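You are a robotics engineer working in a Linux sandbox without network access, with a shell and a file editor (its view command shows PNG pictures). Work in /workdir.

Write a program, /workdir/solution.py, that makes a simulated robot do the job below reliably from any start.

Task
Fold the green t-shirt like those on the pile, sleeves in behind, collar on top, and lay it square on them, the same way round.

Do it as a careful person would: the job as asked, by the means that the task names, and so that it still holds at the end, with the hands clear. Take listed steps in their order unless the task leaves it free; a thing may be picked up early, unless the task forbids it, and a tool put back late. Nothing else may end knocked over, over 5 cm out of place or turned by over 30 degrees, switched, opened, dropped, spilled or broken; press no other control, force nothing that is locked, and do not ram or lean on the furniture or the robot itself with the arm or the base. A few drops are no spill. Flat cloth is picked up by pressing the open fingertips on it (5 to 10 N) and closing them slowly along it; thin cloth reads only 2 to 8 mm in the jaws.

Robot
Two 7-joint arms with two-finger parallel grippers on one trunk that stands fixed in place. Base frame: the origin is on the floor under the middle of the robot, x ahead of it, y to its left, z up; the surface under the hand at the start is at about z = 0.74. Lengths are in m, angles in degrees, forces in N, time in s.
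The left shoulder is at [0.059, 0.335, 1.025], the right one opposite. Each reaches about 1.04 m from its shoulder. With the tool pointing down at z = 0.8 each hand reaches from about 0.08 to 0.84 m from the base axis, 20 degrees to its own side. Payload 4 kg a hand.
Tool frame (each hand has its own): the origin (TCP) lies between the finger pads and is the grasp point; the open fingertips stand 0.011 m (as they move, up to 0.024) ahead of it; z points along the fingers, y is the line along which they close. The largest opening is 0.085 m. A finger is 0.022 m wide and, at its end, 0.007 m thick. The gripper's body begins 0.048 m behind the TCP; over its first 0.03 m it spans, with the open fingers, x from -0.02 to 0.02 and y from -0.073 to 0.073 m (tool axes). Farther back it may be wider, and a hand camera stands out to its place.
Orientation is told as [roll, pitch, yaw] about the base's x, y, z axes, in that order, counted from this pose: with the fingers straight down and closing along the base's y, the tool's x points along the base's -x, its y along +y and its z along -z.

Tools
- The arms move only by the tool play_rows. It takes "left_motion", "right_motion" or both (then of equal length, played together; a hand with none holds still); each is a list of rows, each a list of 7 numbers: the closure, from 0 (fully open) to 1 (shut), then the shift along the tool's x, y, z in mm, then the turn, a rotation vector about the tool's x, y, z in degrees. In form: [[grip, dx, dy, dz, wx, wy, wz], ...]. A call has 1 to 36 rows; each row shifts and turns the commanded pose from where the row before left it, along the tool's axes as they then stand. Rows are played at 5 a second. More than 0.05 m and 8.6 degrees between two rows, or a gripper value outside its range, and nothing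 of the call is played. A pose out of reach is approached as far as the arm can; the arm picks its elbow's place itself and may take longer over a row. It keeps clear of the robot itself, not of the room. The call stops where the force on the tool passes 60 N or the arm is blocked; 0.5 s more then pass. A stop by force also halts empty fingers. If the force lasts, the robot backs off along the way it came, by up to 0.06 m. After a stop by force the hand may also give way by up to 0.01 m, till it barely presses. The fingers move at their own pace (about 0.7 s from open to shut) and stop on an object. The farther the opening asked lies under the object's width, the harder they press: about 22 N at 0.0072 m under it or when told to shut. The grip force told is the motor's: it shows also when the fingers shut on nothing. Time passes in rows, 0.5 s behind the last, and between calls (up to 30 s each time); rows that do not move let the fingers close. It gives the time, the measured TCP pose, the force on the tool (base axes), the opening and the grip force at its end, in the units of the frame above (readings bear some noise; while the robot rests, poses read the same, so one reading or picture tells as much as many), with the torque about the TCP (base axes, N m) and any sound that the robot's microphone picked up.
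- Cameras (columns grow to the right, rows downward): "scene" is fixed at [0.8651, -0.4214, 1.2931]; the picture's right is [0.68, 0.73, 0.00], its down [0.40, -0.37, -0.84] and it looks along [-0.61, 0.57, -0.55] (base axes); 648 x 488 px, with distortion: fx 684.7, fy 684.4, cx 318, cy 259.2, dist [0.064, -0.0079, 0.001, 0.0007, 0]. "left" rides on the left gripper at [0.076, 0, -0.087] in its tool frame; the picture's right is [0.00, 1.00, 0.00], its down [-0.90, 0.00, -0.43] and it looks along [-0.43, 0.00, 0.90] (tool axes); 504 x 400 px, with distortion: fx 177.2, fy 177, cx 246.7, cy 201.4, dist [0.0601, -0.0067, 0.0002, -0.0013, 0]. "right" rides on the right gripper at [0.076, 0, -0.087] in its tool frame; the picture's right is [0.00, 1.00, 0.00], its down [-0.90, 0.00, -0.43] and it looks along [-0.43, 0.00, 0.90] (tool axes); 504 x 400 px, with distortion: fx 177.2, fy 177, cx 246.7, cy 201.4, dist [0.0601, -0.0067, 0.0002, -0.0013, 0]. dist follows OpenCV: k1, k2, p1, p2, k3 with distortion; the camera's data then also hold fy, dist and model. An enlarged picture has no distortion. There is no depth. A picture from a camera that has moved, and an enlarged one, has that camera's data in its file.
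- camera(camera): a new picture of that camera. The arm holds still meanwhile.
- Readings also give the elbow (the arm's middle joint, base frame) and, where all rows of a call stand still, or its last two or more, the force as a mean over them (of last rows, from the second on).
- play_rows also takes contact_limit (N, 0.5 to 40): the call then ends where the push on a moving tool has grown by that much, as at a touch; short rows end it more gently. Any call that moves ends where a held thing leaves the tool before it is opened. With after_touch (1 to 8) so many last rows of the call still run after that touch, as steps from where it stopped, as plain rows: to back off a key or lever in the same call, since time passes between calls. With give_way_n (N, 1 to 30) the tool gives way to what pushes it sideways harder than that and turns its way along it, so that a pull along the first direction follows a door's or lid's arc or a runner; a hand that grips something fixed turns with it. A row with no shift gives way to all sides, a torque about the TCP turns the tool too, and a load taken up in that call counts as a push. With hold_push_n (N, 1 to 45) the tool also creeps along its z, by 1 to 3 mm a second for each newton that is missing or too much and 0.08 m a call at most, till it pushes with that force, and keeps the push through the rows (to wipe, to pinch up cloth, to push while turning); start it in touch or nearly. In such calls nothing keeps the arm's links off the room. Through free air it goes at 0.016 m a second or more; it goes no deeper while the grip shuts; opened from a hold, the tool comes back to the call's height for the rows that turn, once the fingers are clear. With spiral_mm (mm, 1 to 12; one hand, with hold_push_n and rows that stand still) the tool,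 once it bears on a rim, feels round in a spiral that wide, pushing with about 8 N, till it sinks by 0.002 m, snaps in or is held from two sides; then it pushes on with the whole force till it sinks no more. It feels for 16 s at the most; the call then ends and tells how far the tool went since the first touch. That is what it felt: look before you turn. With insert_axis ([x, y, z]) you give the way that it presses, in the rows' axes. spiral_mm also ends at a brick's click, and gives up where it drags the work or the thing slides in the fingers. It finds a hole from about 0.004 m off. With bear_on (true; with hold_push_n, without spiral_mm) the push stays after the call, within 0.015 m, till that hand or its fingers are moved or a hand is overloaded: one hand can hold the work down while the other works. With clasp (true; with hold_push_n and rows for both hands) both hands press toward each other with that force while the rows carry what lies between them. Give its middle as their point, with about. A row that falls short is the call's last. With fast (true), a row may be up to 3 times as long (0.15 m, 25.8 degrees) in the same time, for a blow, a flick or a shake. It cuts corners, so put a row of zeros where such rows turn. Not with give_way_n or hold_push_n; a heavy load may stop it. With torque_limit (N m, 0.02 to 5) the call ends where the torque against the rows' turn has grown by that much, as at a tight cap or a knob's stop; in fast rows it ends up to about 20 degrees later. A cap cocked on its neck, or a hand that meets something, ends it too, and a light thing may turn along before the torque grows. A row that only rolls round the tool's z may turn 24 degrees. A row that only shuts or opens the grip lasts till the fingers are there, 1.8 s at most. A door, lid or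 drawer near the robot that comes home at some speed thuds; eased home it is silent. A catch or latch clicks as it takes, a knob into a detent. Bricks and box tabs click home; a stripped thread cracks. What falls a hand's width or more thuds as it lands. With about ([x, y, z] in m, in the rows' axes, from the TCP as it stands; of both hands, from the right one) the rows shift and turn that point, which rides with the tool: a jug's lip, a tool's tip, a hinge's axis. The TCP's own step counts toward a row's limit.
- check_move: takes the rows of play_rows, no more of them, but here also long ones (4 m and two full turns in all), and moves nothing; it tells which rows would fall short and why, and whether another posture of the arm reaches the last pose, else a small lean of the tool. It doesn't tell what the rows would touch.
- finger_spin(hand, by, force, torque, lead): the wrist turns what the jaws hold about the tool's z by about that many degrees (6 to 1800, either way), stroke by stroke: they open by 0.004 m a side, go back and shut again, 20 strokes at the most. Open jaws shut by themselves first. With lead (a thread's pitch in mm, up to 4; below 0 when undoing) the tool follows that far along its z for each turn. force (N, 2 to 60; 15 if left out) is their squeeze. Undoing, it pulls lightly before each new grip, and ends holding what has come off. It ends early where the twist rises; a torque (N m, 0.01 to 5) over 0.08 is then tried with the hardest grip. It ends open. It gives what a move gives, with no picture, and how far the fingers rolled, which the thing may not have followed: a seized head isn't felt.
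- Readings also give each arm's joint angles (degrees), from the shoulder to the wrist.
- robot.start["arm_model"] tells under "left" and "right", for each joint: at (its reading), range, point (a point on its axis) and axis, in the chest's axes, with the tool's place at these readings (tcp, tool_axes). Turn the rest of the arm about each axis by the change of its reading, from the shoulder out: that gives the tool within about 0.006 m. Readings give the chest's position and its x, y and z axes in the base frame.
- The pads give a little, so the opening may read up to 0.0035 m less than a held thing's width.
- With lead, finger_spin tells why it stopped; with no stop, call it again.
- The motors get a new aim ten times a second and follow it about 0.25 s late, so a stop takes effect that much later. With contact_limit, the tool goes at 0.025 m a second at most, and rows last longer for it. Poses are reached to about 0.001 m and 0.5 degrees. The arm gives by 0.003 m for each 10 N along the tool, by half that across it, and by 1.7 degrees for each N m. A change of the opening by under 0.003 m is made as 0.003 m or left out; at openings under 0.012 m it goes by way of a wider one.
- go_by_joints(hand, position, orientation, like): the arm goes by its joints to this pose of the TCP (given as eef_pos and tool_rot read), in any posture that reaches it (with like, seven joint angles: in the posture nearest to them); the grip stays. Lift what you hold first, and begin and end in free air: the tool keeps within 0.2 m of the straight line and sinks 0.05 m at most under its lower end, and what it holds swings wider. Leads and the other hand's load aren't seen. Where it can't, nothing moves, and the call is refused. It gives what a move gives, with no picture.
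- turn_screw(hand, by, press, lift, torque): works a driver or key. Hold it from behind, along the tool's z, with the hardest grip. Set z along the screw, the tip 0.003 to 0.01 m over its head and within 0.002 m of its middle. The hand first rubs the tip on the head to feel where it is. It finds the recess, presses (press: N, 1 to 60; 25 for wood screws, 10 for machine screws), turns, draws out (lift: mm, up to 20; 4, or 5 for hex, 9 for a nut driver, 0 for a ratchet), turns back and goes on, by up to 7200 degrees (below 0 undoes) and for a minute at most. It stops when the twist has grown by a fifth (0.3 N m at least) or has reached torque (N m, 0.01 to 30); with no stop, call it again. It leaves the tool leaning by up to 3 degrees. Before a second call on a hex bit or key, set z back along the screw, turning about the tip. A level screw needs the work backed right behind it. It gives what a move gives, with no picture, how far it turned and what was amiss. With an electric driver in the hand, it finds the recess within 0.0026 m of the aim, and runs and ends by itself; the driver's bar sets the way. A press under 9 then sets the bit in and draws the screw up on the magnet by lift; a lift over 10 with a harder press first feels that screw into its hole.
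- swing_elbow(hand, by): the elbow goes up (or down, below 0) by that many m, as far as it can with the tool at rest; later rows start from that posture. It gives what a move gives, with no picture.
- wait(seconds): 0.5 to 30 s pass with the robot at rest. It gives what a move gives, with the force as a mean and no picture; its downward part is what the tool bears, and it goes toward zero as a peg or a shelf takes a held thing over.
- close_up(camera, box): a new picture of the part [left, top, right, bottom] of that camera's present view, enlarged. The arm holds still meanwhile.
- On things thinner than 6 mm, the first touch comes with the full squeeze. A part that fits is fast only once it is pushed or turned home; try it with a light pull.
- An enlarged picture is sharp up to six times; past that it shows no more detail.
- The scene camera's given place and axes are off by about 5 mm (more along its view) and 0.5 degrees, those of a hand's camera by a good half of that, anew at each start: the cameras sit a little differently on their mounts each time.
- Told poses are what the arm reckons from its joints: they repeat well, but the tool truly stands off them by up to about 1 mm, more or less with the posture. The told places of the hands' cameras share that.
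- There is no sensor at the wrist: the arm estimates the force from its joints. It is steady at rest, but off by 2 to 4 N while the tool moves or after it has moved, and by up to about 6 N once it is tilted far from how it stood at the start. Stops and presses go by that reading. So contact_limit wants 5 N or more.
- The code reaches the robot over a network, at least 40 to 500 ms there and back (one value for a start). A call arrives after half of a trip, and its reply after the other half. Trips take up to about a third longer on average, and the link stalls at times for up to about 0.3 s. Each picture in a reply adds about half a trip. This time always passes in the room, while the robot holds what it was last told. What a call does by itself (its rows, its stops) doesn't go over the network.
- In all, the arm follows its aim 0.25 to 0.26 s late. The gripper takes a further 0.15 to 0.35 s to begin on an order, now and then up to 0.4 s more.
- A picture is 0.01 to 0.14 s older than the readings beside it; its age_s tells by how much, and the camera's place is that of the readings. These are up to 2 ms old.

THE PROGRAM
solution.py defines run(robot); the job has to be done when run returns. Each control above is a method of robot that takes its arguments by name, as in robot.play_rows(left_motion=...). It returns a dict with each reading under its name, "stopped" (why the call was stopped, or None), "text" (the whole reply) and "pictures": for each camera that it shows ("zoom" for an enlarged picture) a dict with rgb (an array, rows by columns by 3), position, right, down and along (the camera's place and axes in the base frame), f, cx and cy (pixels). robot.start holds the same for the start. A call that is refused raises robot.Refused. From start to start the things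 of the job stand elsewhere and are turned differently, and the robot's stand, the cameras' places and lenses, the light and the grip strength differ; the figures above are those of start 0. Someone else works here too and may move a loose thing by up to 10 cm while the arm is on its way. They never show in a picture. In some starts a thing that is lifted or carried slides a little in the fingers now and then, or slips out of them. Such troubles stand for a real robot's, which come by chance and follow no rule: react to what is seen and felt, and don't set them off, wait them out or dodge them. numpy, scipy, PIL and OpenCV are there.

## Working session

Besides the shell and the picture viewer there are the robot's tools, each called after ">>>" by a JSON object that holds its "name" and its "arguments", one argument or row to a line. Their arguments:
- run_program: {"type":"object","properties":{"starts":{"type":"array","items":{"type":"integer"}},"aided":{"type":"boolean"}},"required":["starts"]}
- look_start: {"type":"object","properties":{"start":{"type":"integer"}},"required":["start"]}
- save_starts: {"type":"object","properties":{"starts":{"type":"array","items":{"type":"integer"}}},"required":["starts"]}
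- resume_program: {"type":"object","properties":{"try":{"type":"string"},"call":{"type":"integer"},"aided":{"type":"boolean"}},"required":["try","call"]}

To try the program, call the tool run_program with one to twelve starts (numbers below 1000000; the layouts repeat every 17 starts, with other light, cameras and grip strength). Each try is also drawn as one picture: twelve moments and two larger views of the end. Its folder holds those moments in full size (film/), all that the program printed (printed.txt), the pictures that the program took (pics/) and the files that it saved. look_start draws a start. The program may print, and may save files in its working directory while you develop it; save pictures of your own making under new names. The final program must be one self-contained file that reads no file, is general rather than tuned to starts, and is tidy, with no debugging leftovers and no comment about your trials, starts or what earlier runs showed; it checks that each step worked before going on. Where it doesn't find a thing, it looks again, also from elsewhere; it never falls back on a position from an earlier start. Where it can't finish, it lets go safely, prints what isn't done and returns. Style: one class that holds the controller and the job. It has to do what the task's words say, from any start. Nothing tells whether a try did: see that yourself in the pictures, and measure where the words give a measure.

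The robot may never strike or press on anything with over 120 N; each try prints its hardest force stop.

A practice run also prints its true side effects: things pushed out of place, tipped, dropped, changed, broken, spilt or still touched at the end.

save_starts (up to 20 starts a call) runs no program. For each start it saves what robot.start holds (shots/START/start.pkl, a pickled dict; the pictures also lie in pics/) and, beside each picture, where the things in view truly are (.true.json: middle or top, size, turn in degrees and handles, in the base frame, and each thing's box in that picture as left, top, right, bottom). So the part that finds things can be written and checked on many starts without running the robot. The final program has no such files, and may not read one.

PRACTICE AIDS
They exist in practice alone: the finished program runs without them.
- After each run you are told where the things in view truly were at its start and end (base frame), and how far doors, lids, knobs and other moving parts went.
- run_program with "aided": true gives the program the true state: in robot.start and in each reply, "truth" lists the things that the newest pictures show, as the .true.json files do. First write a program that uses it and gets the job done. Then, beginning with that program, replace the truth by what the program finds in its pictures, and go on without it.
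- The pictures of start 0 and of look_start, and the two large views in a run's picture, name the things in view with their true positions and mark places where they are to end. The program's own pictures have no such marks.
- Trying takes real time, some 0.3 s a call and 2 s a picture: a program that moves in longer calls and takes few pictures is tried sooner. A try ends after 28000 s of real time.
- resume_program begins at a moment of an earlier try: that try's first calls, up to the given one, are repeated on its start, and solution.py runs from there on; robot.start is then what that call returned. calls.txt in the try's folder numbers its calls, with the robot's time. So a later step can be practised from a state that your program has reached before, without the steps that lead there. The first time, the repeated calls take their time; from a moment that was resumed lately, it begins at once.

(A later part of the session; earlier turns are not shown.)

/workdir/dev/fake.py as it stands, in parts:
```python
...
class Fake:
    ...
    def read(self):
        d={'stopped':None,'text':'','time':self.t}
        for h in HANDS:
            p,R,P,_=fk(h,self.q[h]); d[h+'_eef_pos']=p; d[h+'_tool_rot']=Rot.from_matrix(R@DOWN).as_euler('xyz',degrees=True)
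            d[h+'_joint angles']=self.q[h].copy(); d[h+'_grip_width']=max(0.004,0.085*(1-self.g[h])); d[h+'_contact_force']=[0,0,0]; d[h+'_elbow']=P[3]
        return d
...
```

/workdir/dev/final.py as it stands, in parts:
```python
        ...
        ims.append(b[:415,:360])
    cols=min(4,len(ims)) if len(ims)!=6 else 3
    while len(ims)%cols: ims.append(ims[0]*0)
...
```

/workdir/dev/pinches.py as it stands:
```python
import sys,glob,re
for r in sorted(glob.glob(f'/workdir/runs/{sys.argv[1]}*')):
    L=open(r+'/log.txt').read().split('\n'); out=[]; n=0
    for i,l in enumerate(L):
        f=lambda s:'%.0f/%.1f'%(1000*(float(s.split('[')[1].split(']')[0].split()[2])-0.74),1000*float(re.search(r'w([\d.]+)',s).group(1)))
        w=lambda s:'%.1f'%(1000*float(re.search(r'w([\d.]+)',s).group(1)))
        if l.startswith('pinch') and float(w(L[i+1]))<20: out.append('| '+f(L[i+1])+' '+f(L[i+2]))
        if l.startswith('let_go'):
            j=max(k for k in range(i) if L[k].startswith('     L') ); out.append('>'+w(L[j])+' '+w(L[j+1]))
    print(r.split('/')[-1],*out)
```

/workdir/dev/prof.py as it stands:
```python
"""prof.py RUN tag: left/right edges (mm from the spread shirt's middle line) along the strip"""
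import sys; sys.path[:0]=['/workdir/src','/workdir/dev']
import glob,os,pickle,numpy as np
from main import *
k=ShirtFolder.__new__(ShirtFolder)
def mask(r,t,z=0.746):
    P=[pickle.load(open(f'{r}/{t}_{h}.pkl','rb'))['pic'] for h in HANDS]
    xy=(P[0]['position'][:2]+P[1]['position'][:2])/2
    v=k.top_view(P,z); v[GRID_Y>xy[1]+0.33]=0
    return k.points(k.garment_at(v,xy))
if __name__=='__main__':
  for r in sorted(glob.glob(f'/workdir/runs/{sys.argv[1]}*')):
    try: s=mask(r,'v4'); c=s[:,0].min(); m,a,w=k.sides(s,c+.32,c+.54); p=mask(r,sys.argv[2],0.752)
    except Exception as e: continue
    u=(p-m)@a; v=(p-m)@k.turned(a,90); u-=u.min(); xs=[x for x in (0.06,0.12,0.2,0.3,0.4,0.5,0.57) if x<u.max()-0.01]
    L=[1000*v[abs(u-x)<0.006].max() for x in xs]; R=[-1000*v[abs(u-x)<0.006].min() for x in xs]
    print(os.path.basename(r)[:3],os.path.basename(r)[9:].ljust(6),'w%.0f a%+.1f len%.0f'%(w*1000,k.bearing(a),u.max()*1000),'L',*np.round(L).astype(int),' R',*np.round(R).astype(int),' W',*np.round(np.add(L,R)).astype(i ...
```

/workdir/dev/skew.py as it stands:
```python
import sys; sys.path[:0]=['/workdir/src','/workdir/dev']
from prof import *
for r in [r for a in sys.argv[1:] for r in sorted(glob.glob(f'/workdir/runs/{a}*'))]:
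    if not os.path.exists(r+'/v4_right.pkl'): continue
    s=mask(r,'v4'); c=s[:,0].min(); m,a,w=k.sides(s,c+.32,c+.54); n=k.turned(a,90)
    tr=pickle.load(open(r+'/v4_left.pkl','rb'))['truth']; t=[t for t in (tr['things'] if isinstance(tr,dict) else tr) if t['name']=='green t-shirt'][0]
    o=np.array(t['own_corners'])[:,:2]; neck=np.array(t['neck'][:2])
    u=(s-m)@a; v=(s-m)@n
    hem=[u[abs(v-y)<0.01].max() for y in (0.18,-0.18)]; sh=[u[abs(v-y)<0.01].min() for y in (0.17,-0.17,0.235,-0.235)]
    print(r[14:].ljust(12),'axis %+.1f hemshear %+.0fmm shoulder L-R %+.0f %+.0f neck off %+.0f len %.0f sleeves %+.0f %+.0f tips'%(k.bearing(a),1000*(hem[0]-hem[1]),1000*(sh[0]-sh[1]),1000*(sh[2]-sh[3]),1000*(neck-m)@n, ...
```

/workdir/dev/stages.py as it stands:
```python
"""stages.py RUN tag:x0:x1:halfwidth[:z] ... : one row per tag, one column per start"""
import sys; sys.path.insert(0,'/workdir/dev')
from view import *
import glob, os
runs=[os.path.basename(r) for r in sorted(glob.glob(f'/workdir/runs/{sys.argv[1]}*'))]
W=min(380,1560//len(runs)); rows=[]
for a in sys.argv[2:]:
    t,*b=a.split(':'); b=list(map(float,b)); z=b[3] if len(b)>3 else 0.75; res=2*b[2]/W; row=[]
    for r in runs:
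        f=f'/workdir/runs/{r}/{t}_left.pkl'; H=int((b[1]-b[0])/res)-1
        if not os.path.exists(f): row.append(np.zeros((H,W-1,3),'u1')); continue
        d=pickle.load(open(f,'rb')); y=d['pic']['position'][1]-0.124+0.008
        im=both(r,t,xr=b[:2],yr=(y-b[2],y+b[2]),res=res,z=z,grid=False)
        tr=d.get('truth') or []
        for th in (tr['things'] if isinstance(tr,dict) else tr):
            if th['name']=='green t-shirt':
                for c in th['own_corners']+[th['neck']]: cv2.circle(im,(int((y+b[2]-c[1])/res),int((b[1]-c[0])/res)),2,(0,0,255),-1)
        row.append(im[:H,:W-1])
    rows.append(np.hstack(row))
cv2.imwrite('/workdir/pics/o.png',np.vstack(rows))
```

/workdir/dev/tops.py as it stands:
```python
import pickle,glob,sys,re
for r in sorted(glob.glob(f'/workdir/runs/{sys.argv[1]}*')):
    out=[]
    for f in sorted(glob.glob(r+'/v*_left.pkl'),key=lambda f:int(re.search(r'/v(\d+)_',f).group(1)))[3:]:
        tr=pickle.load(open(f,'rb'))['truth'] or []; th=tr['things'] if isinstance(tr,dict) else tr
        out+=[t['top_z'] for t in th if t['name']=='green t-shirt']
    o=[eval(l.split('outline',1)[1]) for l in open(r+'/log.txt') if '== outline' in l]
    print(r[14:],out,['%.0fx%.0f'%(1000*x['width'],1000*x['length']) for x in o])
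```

>>> {"name": "run_program", "arguments": {
  "starts": [41,46,36,50,34,35,37,39,40,42,44,45],
  "aided": true
}}

```text
start 41: the program ran to its end; ended at 235 s after 91 calls; force stops 0; side effects: none; picture: runs/020_start41/film.png
truly, at the start (base frame, m): green t-shirt middle [0.538, -0.135, 0.753], its own corners (two of the hem, then the upper outer ends) [[0.718, -0.372, 0.742], [0.747, 0.051, 0.741], [0.43, 0.129, 0.75], [0.414, -0.359, 0.778]], the middle of its top edge [0.402, -0.115, 0.742], 46% lying open; folded green t-shirt middle [0.523, 0.326, 0.769], turned -89.0 degrees; small martini glass middle [0.667, -0.495, 0.796], turned 90.0 degrees; folded green t-shirt middle [0.541, 0.331, 0.749], turned -91.0 degrees; napkin middle [0.479, -0.595, 0.74], its own corners [[0.345, -0.459, 0.741], [0.341, -0.719, 0.742], [0.604, -0.726, 0.741], [0.608, -0.466, 0.741]], 100% lying open
truly, at the end (base frame, m): green t-shirt middle [0.49, 0.312, 0.791], its own corners (two of the hem, then the upper outer ends) [[0.67, 0.396, 0.781], [0.684, 0.213, 0.792], [0.538, 0.3, 0.789], [0.507, 0.306, 0.793]], the middle of its top edge [0.634, 0.272, 0.787], 28% lying open; folded green t-shirt middle [0.523, 0.326, 0.769], turned -89.0 degrees; folded green t-shirt middle [0.541, 0.331, 0.749], turned -91.0 degrees

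start 46: the program ran to its end; ended at 239 s after 92 calls; force stops 0; side effects: none; picture: runs/020_start46/film.png
truly, at the start (base frame, m): green t-shirt middle [0.556, 0.073, 0.753], its own corners (two of the hem, then the upper outer ends) [[0.743, -0.158, 0.742], [0.757, 0.263, 0.741], [0.44, 0.333, 0.751], [0.438, -0.154, 0.778]], the middle of its top edge [0.42, 0.089, 0.742], 45% lying open; folded green t-shirt middle [0.524, 0.526, 0.769], turned -89.0 degrees; folded green t-shirt middle [0.541, 0.531, 0.749], turned -91.0 degrees; small martini glass middle [0.667, -0.295, 0.796], turned 90.0 degrees; napkin middle [0.478, -0.395, 0.74], its own corners [[0.345, -0.259, 0.741], [0.341, -0.519, 0.742], [0.604, -0.526, 0.741], [0.608, -0.266, 0.741]], 100% lying open; carafe stopper middle [0.66, -0.368, 0.758], turned 90.0 degrees
truly, at the end (base frame, m): green t-shirt middle [0.498, 0.521, 0.789], its own corners (two of the hem, then the upper outer ends) [[0.687, 0.643, 0.773], [0.675, 0.364, 0.764], [0.562, 0.507, 0.794], [0.551, 0.58, 0.797]], the middle of its top edge [0.66, 0.525, 0.786], 30% lying open; folded green t-shirt middle [0.524, 0.527, 0.769], turned -89.0 degrees; folded green t-shirt middle [0.541, 0.531, 0.749], turned -91.0 degrees

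start 36: the program ran to its end; ended at 244 s after 91 calls; force stops 0; side effects: none; picture: runs/020_start36/film.png
truly, at the start (base frame, m): green t-shirt middle [0.42, -0.125, 0.753], its own corners (two of the hem, then the upper outer ends) [[0.604, -0.359, 0.742], [0.624, 0.061, 0.741], [0.308, 0.136, 0.751], [0.299, -0.351, 0.777]], the middle of its top edge [0.284, -0.107, 0.742], 45% lying open; small martini glass middle [0.567, -0.495, 0.796], turned 90.0 degrees; folded green t-shirt middle [0.409, 0.33, 0.769], turned -88.0 degrees; carafe stopper middle [0.56, -0.568, 0.758], turned 90.0 degrees; folded green t-shirt middle [0.425, 0.336, 0.749], turned -90.0 degrees; small holder middle [0.56, -0.596, 0.746], turned -90.0 degrees; napkin middle [0.379, -0.595, 0.74], its own corners [[0.245, -0.459, 0.741], [0.241, -0.719, 0.742], [0.504, -0.726, 0.741], [0.508, -0.466, 0.741]], 100% lying open; atomiser cap middle [0.56, -0.622, 0.764], turned 90.0 degrees
truly, at the end (base frame, m): green t-shirt middle [0.363, 0.329, 0.792], its own corners (two of the hem, then the upper outer ends) [[0.528, 0.424, 0.781], [0.565, 0.263, 0.784], [0.395, 0.347, 0.788], [0.426, 0.355, 0.805]], the middle of its top edge [0.519, 0.338, 0.785], 28% lying open; folded green t-shirt middle [0.408, 0.33, 0.769], turned -88.0 degrees; folded green t-shirt middle [0.425, 0.336, 0.749], turned -90.0 degrees

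start 50: the program ran to its end; ended at 248 s after 91 calls; force stops 0; side effects: none; picture: runs/020_start50/film.png
truly, at the start (base frame, m): green t-shirt middle [0.404, 0.101, 0.753], its own corners (two of the hem, then the upper outer ends) [[0.599, -0.124, 0.742], [0.599, 0.296, 0.741], [0.279, 0.355, 0.752], [0.294, -0.132, 0.776]], the middle of its top edge [0.267, 0.111, 0.743], 45% lying open; folded green t-shirt middle [0.415, 0.533, 0.769], turned -89.0 degrees; folded green t-shirt middle [0.432, 0.538, 0.749], turned -92.0 degrees; laundry basket middle [0.78, 0.54, 0.777], turned -90.0 degrees; small martini glass middle [0.567, -0.295, 0.796], turned 90.0 degrees
truly, at the end (base frame, m): green t-shirt middle [0.399, 0.535, 0.792], its own corners (two of the hem, then the upper outer ends) [[0.553, 0.623, 0.796], [0.547, 0.443, 0.787], [0.45, 0.526, 0.788], [0.484, 0.584, 0.797]], the middle of its top edge [0.581, 0.53, 0.781], 29% lying open; folded green t-shirt middle [0.415, 0.533, 0.769], turned -89.0 degrees; folded green t-shirt middle [0.432, 0.538, 0.749], turned -92.0 degrees

start 34: the program ran to its end; ended at 151 s after 48 calls; force stops 0; side effects: crew shirt is still touched; picture: runs/020_start34/film.png
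truly, at the start (base frame, m): green t-shirt middle [0.545, -0.055, 0.753], its own corners (two of the hem, then the upper outer ends) [[0.748, -0.272, 0.742], [0.734, 0.151, 0.741], [0.41, 0.195, 0.751], [0.444, -0.291, 0.777]], the middle of its top edge [0.408, -0.049, 0.742], 45% lying open; folded green t-shirt middle [0.523, 0.426, 0.769], turned -89.0 degrees; folded green t-shirt middle [0.541, 0.431, 0.749], turned -91.0 degrees; small martini glass middle [0.667, -0.395, 0.796], turned 90.0 degrees
truly, at the end (base frame, m): green t-shirt middle [0.618, -0.07, 0.746], its own corners (two of the hem, then the upper outer ends) [[0.9, 0.004, 0.756], [0.93, -0.268, 0.754], [0.401, -0.277, 0.748], [0.416, -0.023, 0.762]], the middle of its top edge [0.316, -0.011, 0.742], 69% lying open; napkin middle [0.479, -0.495, 0.74], its own corners [[0.345, -0.359, 0.741], [0.341, -0.619, 0.742], [0.604, -0.626, 0.741], [0.608, -0.366, 0.741]], 100% lying open
~~~~~~~~~^^^^^^^^^^^^^^^^^^^^^^^
  File "solution.py", line 442, in fold_side
    self.pinch(grasps, sweeps, push=9)
    ~~~~~~~~~~^^^^^^^^^^^^^^^^^^^^^^^^
  File "solution.py", line 224, in pinch
    self.check_hold(grasps)
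    ~~~~~~~~~~~~~~~^^^^^^^^
  File "solution.py", line 229, in check_hold
    raise RuntimeError(f"the {hand} hand holds no cloth")
RuntimeError: the left hand holds no cloth

start 35: the program ran to its end; ended at 212 s after 89 calls; force stops 0; side effects: none; picture: runs/020_start35/film.png
truly, at the start (base frame, m): green t-shirt middle [0.415, -0.084, 0.753], its own corners (two of the hem, then the upper outer ends) [[0.589, -0.326, 0.742], [0.628, 0.093, 0.741], [0.316, 0.182, 0.75], [0.284, -0.305, 0.777]], the middle of its top edge [0.28, -0.06, 0.742], 45% lying open; small martini glass middle [0.567, -0.445, 0.796], turned 90.0 degrees; carafe stopper middle [0.56, -0.518, 0.758], turned 90.0 degrees; small holder middle [0.56, -0.546, 0.746], turned -90.0 degrees; atomiser cap middle [0.56, -0.572, 0.764], turned 90.0 degrees; napkin middle [0.378, -0.545, 0.74], its own corners [[0.245, -0.409, 0.741], [0.241, -0.669, 0.742], [0.504, -0.676, 0.741], [0.508, -0.416, 0.741]], 100% lying open; folded green t-shirt middle [0.424, 0.376, 0.769], turned -89.0 degrees; folded green t-shirt middle [0.441, 0.381, 0.749], turned -91.0 degrees; copper cup middle [0.567, -0.646, 0.761], turned 90.0 degrees
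truly, at the end (base frame, m): green t-shirt middle [0.411, 0.381, 0.798], its own corners (two of the hem, then the upper outer ends) [[0.496, 0.422, 0.781], [0.458, 0.297, 0.797], [0.547, 0.422, 0.78], [0.511, 0.368, 0.8]], the middle of its top edge [0.609, 0.466, 0.769], 27% lying open; folded green t-shirt middle [0.423, 0.376, 0.769], turned -89.0 degrees; folded green t-shirt middle [0.441, 0.381, 0.749], turned -91.0 degrees

start 37: the program ran to its end; ended at 146 s after 47 calls; force stops 0; side effects: crew shirt is still touched; picture: runs/020_start37/film.png
truly, at the start (base frame, m): green t-shirt middle [0.497, -0.049, 0.753], its own corners (two of the hem, then the upper outer ends) [[0.69, -0.276, 0.742], [0.697, 0.148, 0.741], [0.376, 0.208, 0.75], [0.385, -0.28, 0.777]], the middle of its top edge [0.361, -0.036, 0.742], 45% lying open; small martini glass middle [0.617, -0.395, 0.796], turned 90.0 degrees; folded green t-shirt middle [0.473, 0.426, 0.769], turned -89.0 degrees; carafe stopper middle [0.61, -0.468, 0.758], turned 90.0 degrees; folded green t-shirt middle [0.491, 0.431, 0.749], turned -91.0 degrees; small holder middle [0.61, -0.496, 0.746], turned -90.0 degrees; napkin middle [0.429, -0.495, 0.74], its own corners [[0.295, -0.359, 0.741], [0.291, -0.619, 0.742], [0.554, -0.626, 0.741], [0.558, -0.366, 0.741]], 100% lying open; atomiser cap middle [0.61, -0.522, 0.764], turned 90.0 degrees
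truly, at the end (base frame, m): green t-shirt middle [0.578, -0.075, 0.746], its own corners (two of the hem, then the upper outer ends) [[0.851, -0.02, 0.757], [0.893, -0.271, 0.749], [0.403, -0.331, 0.748], [0.391, -0.036, 0.766]], the middle of its top edge [0.27, -0.023, 0.742], 71% lying open; napkin middle [0.429, -0.495, 0.74], its own corners [[0.295, -0.359, 0.741], [0.291, -0.619, 0.742], [0.554, -0.626, 0.741], [0.558, -0.366, 0.741]], 100% lying open
~~~~~~~~^^^^^^^^^^^^^^^^^^^^^^^
  File "solution.py", line 442, in fold_side
    self.pinch(grasps, sweeps, push=9)
    ~~~~~~~~~~^^^^^^^^^^^^^^^^^^^^^^^^
  File "solution.py", line 224, in pinch
    self.check_hold(grasps)
    ~~~~~~~~~~~~~~~^^^^^^^^
  File "solution.py", line 229, in check_hold
    raise RuntimeError(f"the {hand} hand holds no cloth")
RuntimeError: the right hand holds no cloth

start 39: the program ran to its end; ended at 260 s after 90 calls; force stops 0; side effects: none; picture: runs/020_start39/film.png
truly, at the start (base frame, m): green t-shirt middle [0.445, -0.116, 0.753], its own corners (two of the hem, then the upper outer ends) [[0.674, -0.307, 0.742], [0.608, 0.112, 0.741], [0.282, 0.116, 0.75], [0.374, -0.362, 0.778]], the middle of its top edge [0.308, -0.127, 0.742], 45% lying open; small martini glass middle [0.567, -0.445, 0.796], turned 90.0 degrees; carafe stopper middle [0.56, -0.518, 0.758], turned 90.0 degrees; small holder middle [0.56, -0.546, 0.746], turned -90.0 degrees; atomiser cap middle [0.56, -0.572, 0.764], turned 90.0 degrees; folded green t-shirt middle [0.423, 0.376, 0.769], turned -89.0 degrees; napkin middle [0.379, -0.545, 0.74], its own corners [[0.245, -0.409, 0.741], [0.241, -0.669, 0.742], [0.504, -0.676, 0.741], [0.508, -0.416, 0.741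]], 100% lying open; folded green t-shirt middle [0.441, 0.381, 0.749], turned -91.0 degrees; copper cup middle [0.567, -0.646, 0.761], turned 90.0 degrees
truly, at the end (base frame, m): green t-shirt middle [0.391, 0.375, 0.791], its own corners (two of the hem, then the upper outer ends) [[0.552, 0.504, 0.783], [0.57, 0.29, 0.781], [0.462, 0.36, 0.785], [0.448, 0.398, 0.796]], the middle of its top edge [0.566, 0.39, 0.785], 28% lying open; folded green t-shirt middle [0.423, 0.376, 0.769], turned -89.0 degrees; folded green t-shirt middle [0.441, 0.381, 0.749], turned -91.0 degrees

start 40: the program ran to its end; ended at 258 s after 91 calls; force stops 0; side effects: none; picture: runs/020_start40/film.png
truly, at the start (base frame, m): green t-shirt middle [0.402, -0.023, 0.753], its own corners (two of the hem, then the upper outer ends) [[0.601, -0.244, 0.742], [0.594, 0.18, 0.741], [0.272, 0.23, 0.751], [0.296, -0.257, 0.777]], the middle of its top edge [0.265, -0.014, 0.742], 45% lying open; small martini glass middle [0.567, -0.395, 0.796], turned 90.0 degrees; folded green t-shirt middle [0.423, 0.426, 0.769], turned -89.0 degrees; folded green t-shirt middle [0.441, 0.431, 0.749], turned -91.0 degrees; carafe stopper middle [0.56, -0.468, 0.758], turned 90.0 degrees; small holder middle [0.56, -0.496, 0.746], turned -90.0 degrees; atomiser cap middle [0.56, -0.522, 0.764], turned 90.0 degrees; napkin middle [0.379, -0.495, 0.74], its own corners [[0.245, -0.359, 0.741], [0.241, -0.619, 0.742], [0.504, -0.626, 0.741], [0.508, -0.366, 0.741]], 100% lying open; laundry basket middle [0.78, 0.44, 0.777], turned -90.0 degrees
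truly, at the end (base frame, m): green t-shirt middle [0.388, 0.422, 0.793], its own corners (two of the hem, then the upper outer ends) [[0.56, 0.511, 0.781], [0.542, 0.361, 0.799], [0.427, 0.417, 0.784], [0.444, 0.438, 0.806]], the middle of its top edge [0.558, 0.424, 0.782], 27% lying open; folded green t-shirt middle [0.423, 0.426, 0.769], turned -89.0 degrees; folded green t-shirt middle [0.44, 0.431, 0.749], turned -91.0 degrees

start 42: the program ran to its end; ended at 176 s after 59 calls; force stops 1, the hardest at 65 N; side effects: none; picture: runs/020_start42/film.png
truly, at the start (base frame, m): green t-shirt middle [0.42, 0.023, 0.753], its own corners (two of the hem, then the upper outer ends) [[0.624, -0.194, 0.742], [0.606, 0.226, 0.741], [0.285, 0.273, 0.75], [0.32, -0.213, 0.778]], the middle of its top edge [0.283, 0.028, 0.742], 45% lying open; folded green t-shirt middle [0.415, 0.482, 0.769], turned -89.0 degrees; folded green t-shirt middle [0.433, 0.488, 0.749], turned -91.0 degrees; small martini glass middle [0.567, -0.345, 0.796], turned 90.0 degrees; laundry basket middle [0.78, 0.49, 0.777], turned -90.0 degrees; carafe stopper middle [0.56, -0.418, 0.758], turned 90.0 degrees
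truly, at the end (base frame, m): green t-shirt middle [0.634, 0.05, 0.749], its own corners (two of the hem, then the upper outer ends) [[0.874, 0.078, 0.775], [0.899, -0.053, 0.768], [0.478, 0.099, 0.77], [0.484, 0.075, 0.753]], the middle of its top edge [0.33, 0.086, 0.742], 48% lying open; laundry basket middle [0.78, 0.49, 0.777], turned -90.0 degrees
y", line 602, in move
    return super().move(*ways, **options)
           ~~~~~~~~~~~~^^^^^^^^^^^^^^^^^^
  File "solution.py", line 152, in move
    raise RuntimeError(self.state["stopped"] or "an arm fell short of its way")
RuntimeError: stopped in row 3 (left hand): the force on the tool passed its limit at 65 N (the readings are from after the stop); the commanded pose is now the measured one

start 44: the program ran to its end; ended at 257 s after 90 calls; force stops 0; side effects: none; picture: runs/020_start44/film.png
truly, at the start (base frame, m): green t-shirt middle [0.399, 0.082, 0.753], its own corners (two of the hem, then the upper outer ends) [[0.594, -0.144, 0.742], [0.594, 0.277, 0.741], [0.276, 0.338, 0.75], [0.289, -0.15, 0.777]], the middle of its top edge [0.263, 0.093, 0.742], 45% lying open; folded green t-shirt middle [0.424, 0.526, 0.769], turned -89.0 degrees; folded green t-shirt middle [0.441, 0.531, 0.749], turned -91.0 degrees; small martini glass middle [0.567, -0.295, 0.796], turned 90.0 degrees
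truly, at the end (base frame, m): green t-shirt middle [0.389, 0.524, 0.795], its own corners (two of the hem, then the upper outer ends) [[0.507, 0.569, 0.794], [0.529, 0.455, 0.795], [0.461, 0.532, 0.805], [0.46, 0.562, 0.801]], the middle of its top edge [0.562, 0.525, 0.781], 26% lying open; folded green t-shirt middle [0.423, 0.526, 0.769], turned -89.0 degrees; folded green t-shirt middle [0.441, 0.531, 0.749], turned -91.0 degrees

start 45: the program ran to its end; ended at 238 s after 91 calls; force stops 0; side effects: none; picture: runs/020_start45/film.png
truly, at the start (base frame, m): green t-shirt middle [0.539, -0.054, 0.753], its own corners (two of the hem, then the upper outer ends) [[0.74, -0.274, 0.742], [0.728, 0.147, 0.741], [0.407, 0.199, 0.75], [0.435, -0.289, 0.777]], the middle of its top edge [0.402, -0.046, 0.742], 45% lying open; small martini glass middle [0.667, -0.395, 0.796], turned 90.0 degrees; folded green t-shirt middle [0.523, 0.424, 0.769], turned -86.0 degrees; carafe stopper middle [0.66, -0.468, 0.758], turned 90.0 degrees; folded green t-shirt middle [0.538, 0.433, 0.749], turned -89.0 degrees; napkin middle [0.479, -0.495, 0.74], its own corners [[0.345, -0.359, 0.741], [0.341, -0.619, 0.742], [0.604, -0.626, 0.741], [0.608, -0.366, 0.741]], 100% lying open
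truly, at the end (base frame, m): green t-shirt middle [0.506, 0.416, 0.791], its own corners (two of the hem, then the upper outer ends) [[0.692, 0.572, 0.773], [0.704, 0.353, 0.78], [0.527, 0.428, 0.784], [0.535, 0.428, 0.797]], the middle of its top edge [0.67, 0.427, 0.786], 30% lying open; folded green t-shirt middle [0.523, 0.424, 0.769], turned -86.0 degrees; folded green t-shirt middle [0.538, 0.433, 0.749], turned -89.0 degrees
```

```bash
cd /workdir; python3 - <<'E'
s=open('dev/stages.py').read()
s=s.replace("W=min(380,1560//len(runs)); rows=[]\nfor a in sys.argv[2:]:","N=6 if len(runs)>8 else len(runs); W=min(380,1560//N); rows=[]; allruns=runs\nfor runs,a in [((allruns[i:i+N]+['x']*N)[:N],a) for a in sys.argv[2:] for i in range(0,len(allruns),N)]:")
open('dev/stages.py','w').write(s)
s=open('dev/final.py').read()
s=s.replace("cols=min(4,len(ims)) if len(ims)!=6 else 3","cols=4 if len(ims)>6 or len(ims)==4 else min(3,len(ims))\n    if len(ims)>8: cols=(len(ims)+1)//2; ims=[cv2.resize(i,None,fx=260/360*6/cols if cols>4 else 1,fy=260/360*6/cols,interpolation=cv2.INTER_AREA) for i in ims]")
open('dev/final.py','w').write(s)
E
python3 dev/final.py 020; python3 dev/stages.py 020 v4:0.2:0.96:0.36 v6:0.22:0.97:0.25:0.755; python3 dev/prof.py 020 v6; python3 dev/pinches.py 020; python3 dev/tops.py 020; python3 dev/skew.py 020
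```

```text
020_start35 L+23 R-5 far+34 near+12 296x400 (278x352)
020_start36 L+11 R+11 far-6 near+27 298x369 (276x348)
020_start39 L+20 R+12 far-6 near+14 312x362 (278x354)
020_start40 L+2 R+4 far-6 near+14 279x354 (272x346)
020_start41 L-3 R+29 far-6 near+22 301x366 (275x349)
020_start44 L-1 R+5 far-5 near+17 280x363 (276x351)
020_start45 L+12 R+11 far-1 near-3 302x347 (278x353)
020_start46 L+10 R+27 far-5 near+4 313x347 (275x348)
020_start50 L+16 R+12 far+0 near+0 305x349 (276x349)
020 35     w468 a-1.4 len630 L 132 144 162 132 131 129 118  R 74 72 62 44 93 127 50  W 206 216 224 176 224 256 168
020 36     w468 a-5.4 len644 L 131 139 140 140 141 139 134  R 151 151 146 142 142 141 139  W 282 290 285 282 284 279 273
020 39     w462 a-2.2 len648 L 140 142 143 141 141 135 129  R 112 112 109 111 119 127 133  W 252 254 252 252 260 262 262
020 40     w475 a-3.5 len640 L 139 144 143 144 146 145 137  R 126 128 128 132 131 131 127  W 265 273 271 275 277 277 264
020 41     w472 a-2.0 len639 L 131 135 136 138 139 138 131  R 119 123 122 121 123 124 120  W 250 258 258 258 262 262 250
020 42     w464 a-5.0 len616 L 148 158 144 149 143 141 130  R 125 129 130 131 134 140 136  W 273 287 273 280 278 281 265
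020 44     w474 a-5.0 len648 L 127 132 131 136 139 135 127  R 126 131 132 132 134 136 134  W 253 263 263 268 273 271 262
020 45     w468 a-5.2 len663 L 121 126 131 132 133 132 128  R 139 132 130 132 132 130 125  W 260 258 261 264 266 261 253
020 46     w473 a-4.5 len662 L 123 132 136 140 145 145 141  R 138 140 137 137 136 132 126  W 261 272 274 278 281 277 267
020 50     w458 a-5.7 len668 L 138 146 144 145 144 141 134  R 126 131 129 128 128 127 122  W 264 276 272 273 272 268 256
020_start34 | 2/4.8 2/5.5 >4.8 4.8 | 5/6.0 6/5.3 >4.8 4.8 | 10/1.9 10/3.1 >1.7 3.1 | 9/0.0 10/2.4
020_start35 | 2/4.1 1/4.1 >3.5 4.1 | 6/3.2 5/2.7 >3.2 2.4 | 12/4.3 7/3.2 >4.1 3.2 | 11/3.2 9/3.2 >2.7 3.2 | 15/7.6 11/1.9 >4.9 1.9 | 7/7.3 12/6.7 >6.7 6.5
020_start36 | 3/7.2 2/5.0 >4.0 4.3 | 7/6.1 8/6.1 >4.3 3.6 | 12/3.2 7/2.5 >3.2 2.5 | 12/2.2 11/3.2 >2.2 3.2 | 15/8.3 13/6.1 >7.2 4.3 | 9/13.7 13/11.5 >12.2 11.2
020_start37 | 3/4.0 2/6.5 >4.0 3.6 | 5/4.0 8/3.6 >3.6 3.2 | 12/4.3 10/2.3 >4.3 2.0 | 9/2.0 9/0.0
020_start39 | 3/5.8 2/6.4 >3.8 4.5 | 6/5.1 6/5.1 >2.6 4.8 | 11/3.5 8/1.9 >3.5 1.6 | 10/2.9 11/3.2 >2.6 3.2 | 16/4.8 12/6.4 >4.5 6.4 | 9/10.9 13/9.3 >9.6 8.3
020_start40 | 2/6.1 2/6.7 >4.1 5.2 | 5/7.5 7/7.2 >3.2 3.5 | 12/3.2 9/2.0 >3.2 2.0 | 9/2.3 11/2.3 >2.3 2.0 | 15/8.4 11/7.2 >8.1 6.7 | 8/8.4 14/8.1 >9.3 8.1
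020_start41 | 5/4.3 2/4.1 >4.1 3.6 | 5/5.3 8/4.8 >3.1 4.3 | 10/3.6 6/1.9 >3.6 1.9 | 11/3.1 11/3.6 >3.1 3.6 | 17/6.0 15/6.0 >5.5 5.5 | 9/7.9 13/10.3 >8.4 10.1
020_start42 | 2/4.8 1/4.4 >4.4 4.1 | 8/5.6 9/5.6 >4.4 2.7 | 8/2.7 10/2.0 >2.7 2.0 | 8/2.0 11/2.4 >2.0 2.4
020_start44 | 3/5.0 2/4.0 >4.7 4.0 | 5/4.7 7/4.3 >4.0 4.0 | 11/3.6 10/2.2 >3.2 2.2 | 8/3.2 9/2.9 >3.2 2.9 | 14/5.8 12/10.8 >4.7 5.0 | 9/7.6 13/8.3 >7.6 7.6
020_start45 | 3/4.3 2/5.0 >4.0 4.3 | 4/5.0 9/6.1 >2.5 3.2 | 12/3.2 8/2.5 >3.2 2.5 | 9/2.5 11/3.2 >2.5 3.2 | 16/7.9 12/7.2 >7.6 6.8 | 10/8.6 14/8.6 >8.3 7.6
020_start46 | 2/5.7 2/6.1 >5.3 4.6 | 5/5.7 8/5.3 >3.0 4.6 | 11/2.3 8/2.7 >2.3 2.3 | 8/2.3 9/2.7 >2.3 2.7 | 17/4.9 11/8.4 >4.6 8.4 | 10/7.6 13/7.2 >7.2 6.5
020_start50 | 3/6.4 1/4.5 >3.8 3.8 | 6/6.1 8/2.6 >2.9 2.6 | 13/3.2 10/3.2 >3.2 3.2 | 8/2.9 7/4.8 >2.9 4.8 | 15/3.8 17/6.1 >3.5 6.1 | 10/7.7 15/9.0 >7.7 8.0
020_start34 [0.781, 0.783] []
020_start35 [0.772, 0.784, 0.787, 0.817, 0.817, 0.817, 0.836] ['276x353', '228x341', '264x388']
020_start36 [0.769, 0.788, 0.784, 0.801, 0.801, 0.801, 0.825] ['272x351', '286x316', '294x367']
020_start37 [0.783, 0.776] []
020_start39 [0.769, 0.781, 0.781, 0.802, 0.802, 0.802, 0.824] ['276x353', '266x317', '289x355']
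020_start40 [0.769, 0.781, 0.786, 0.801, 0.801, 0.801, 0.819] ['276x356', '276x312', '279x360']
020_start41 [0.772, 0.778, 0.784, 0.805, 0.805, 0.805, 0.817] ['276x354', '262x306', '286x359']
020_start42 [0.788, 0.792, 0.792] []
020_start44 [0.769, 0.786, 0.786, 0.799, 0.799, 0.799, 0.827] ['276x352', '265x321', '275x361']
020_start45 [0.768, 0.788, 0.78, 0.802, 0.802, 0.802, 0.818] ['275x352', '260x309', '287x344']
020_start46 [0.769, 0.78, 0.78, 0.793, 0.793, 0.793, 0.819] ['274x352', '274x319', '297x345']
020_start50 [0.778, 0.782, 0.782, 0.806, 0.806, 0.806, 0.822] ['276x353', '274x323', '296x349']
020_start34  axis -3.7 hemshear -14mm shoulder L-R +7 +17 neck off +2 len 627 sleeves +287 -297 tips [-253.  239.] sh170 28
020_start35  axis -1.4 hemshear -5mm shoulder L-R +0 -7 neck off +2 len 625 sleeves +277 -305 tips [-273.  226.] sh170 33
020_start36  axis -5.4 hemshear -19mm shoulder L-R +8 +5 neck off -6 len 621 sleeves +284 -317 tips [-296.  236.] sh170 29
020_start37  axis -1.8 hemshear -10mm shoulder L-R +2 -6 neck off +4 len 636 sleeves +299 -323 tips [-312.  269.] sh170 36
020_start39  axis -2.2 hemshear +2mm shoulder L-R +8 +5 neck off -4 len 622 sleeves +292 -335 tips [-333.  251.] sh170 27
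020_start40  axis -3.5 hemshear -22mm shoulder L-R -4 -8 neck off +3 len 615 sleeves +296 -339 tips [-337.  241.] sh170 35
020_start41  axis -2.0 hemshear -12mm shoulder L-R -3 -4 neck off -4 len 609 sleeves +319 -303 tips [-272.  310.] sh170 30
020_start42  axis -5.0 hemshear +1mm shoulder L-R +18 +41 neck off +24 len 599 sleeves +288 -334 tips [-324.  266.] sh170 45
020_start44  axis -5.0 hemshear -17mm shoulder L-R -6 -9 neck off +1 len 622 sleeves +292 -302 tips [-281.  250.] sh170 35
020_start45  axis -5.2 hemshear -21mm shoulder L-R -5 -11 neck off +0 len 621 sleeves +294 -337 tips [-328.  252.] sh170 28
020_start46  axis -4.5 hemshear -10mm shoulder L-R -4 -6 neck off +5 len 635 sleeves +277 -294 tips [-254.  222.] sh170 33
020_start50  axis -5.7 hemshear -22mm shoulder L-R +12 +7 neck off +5 len 630 sleeves +273 -295 tips [-275.  219.] sh170 33
```

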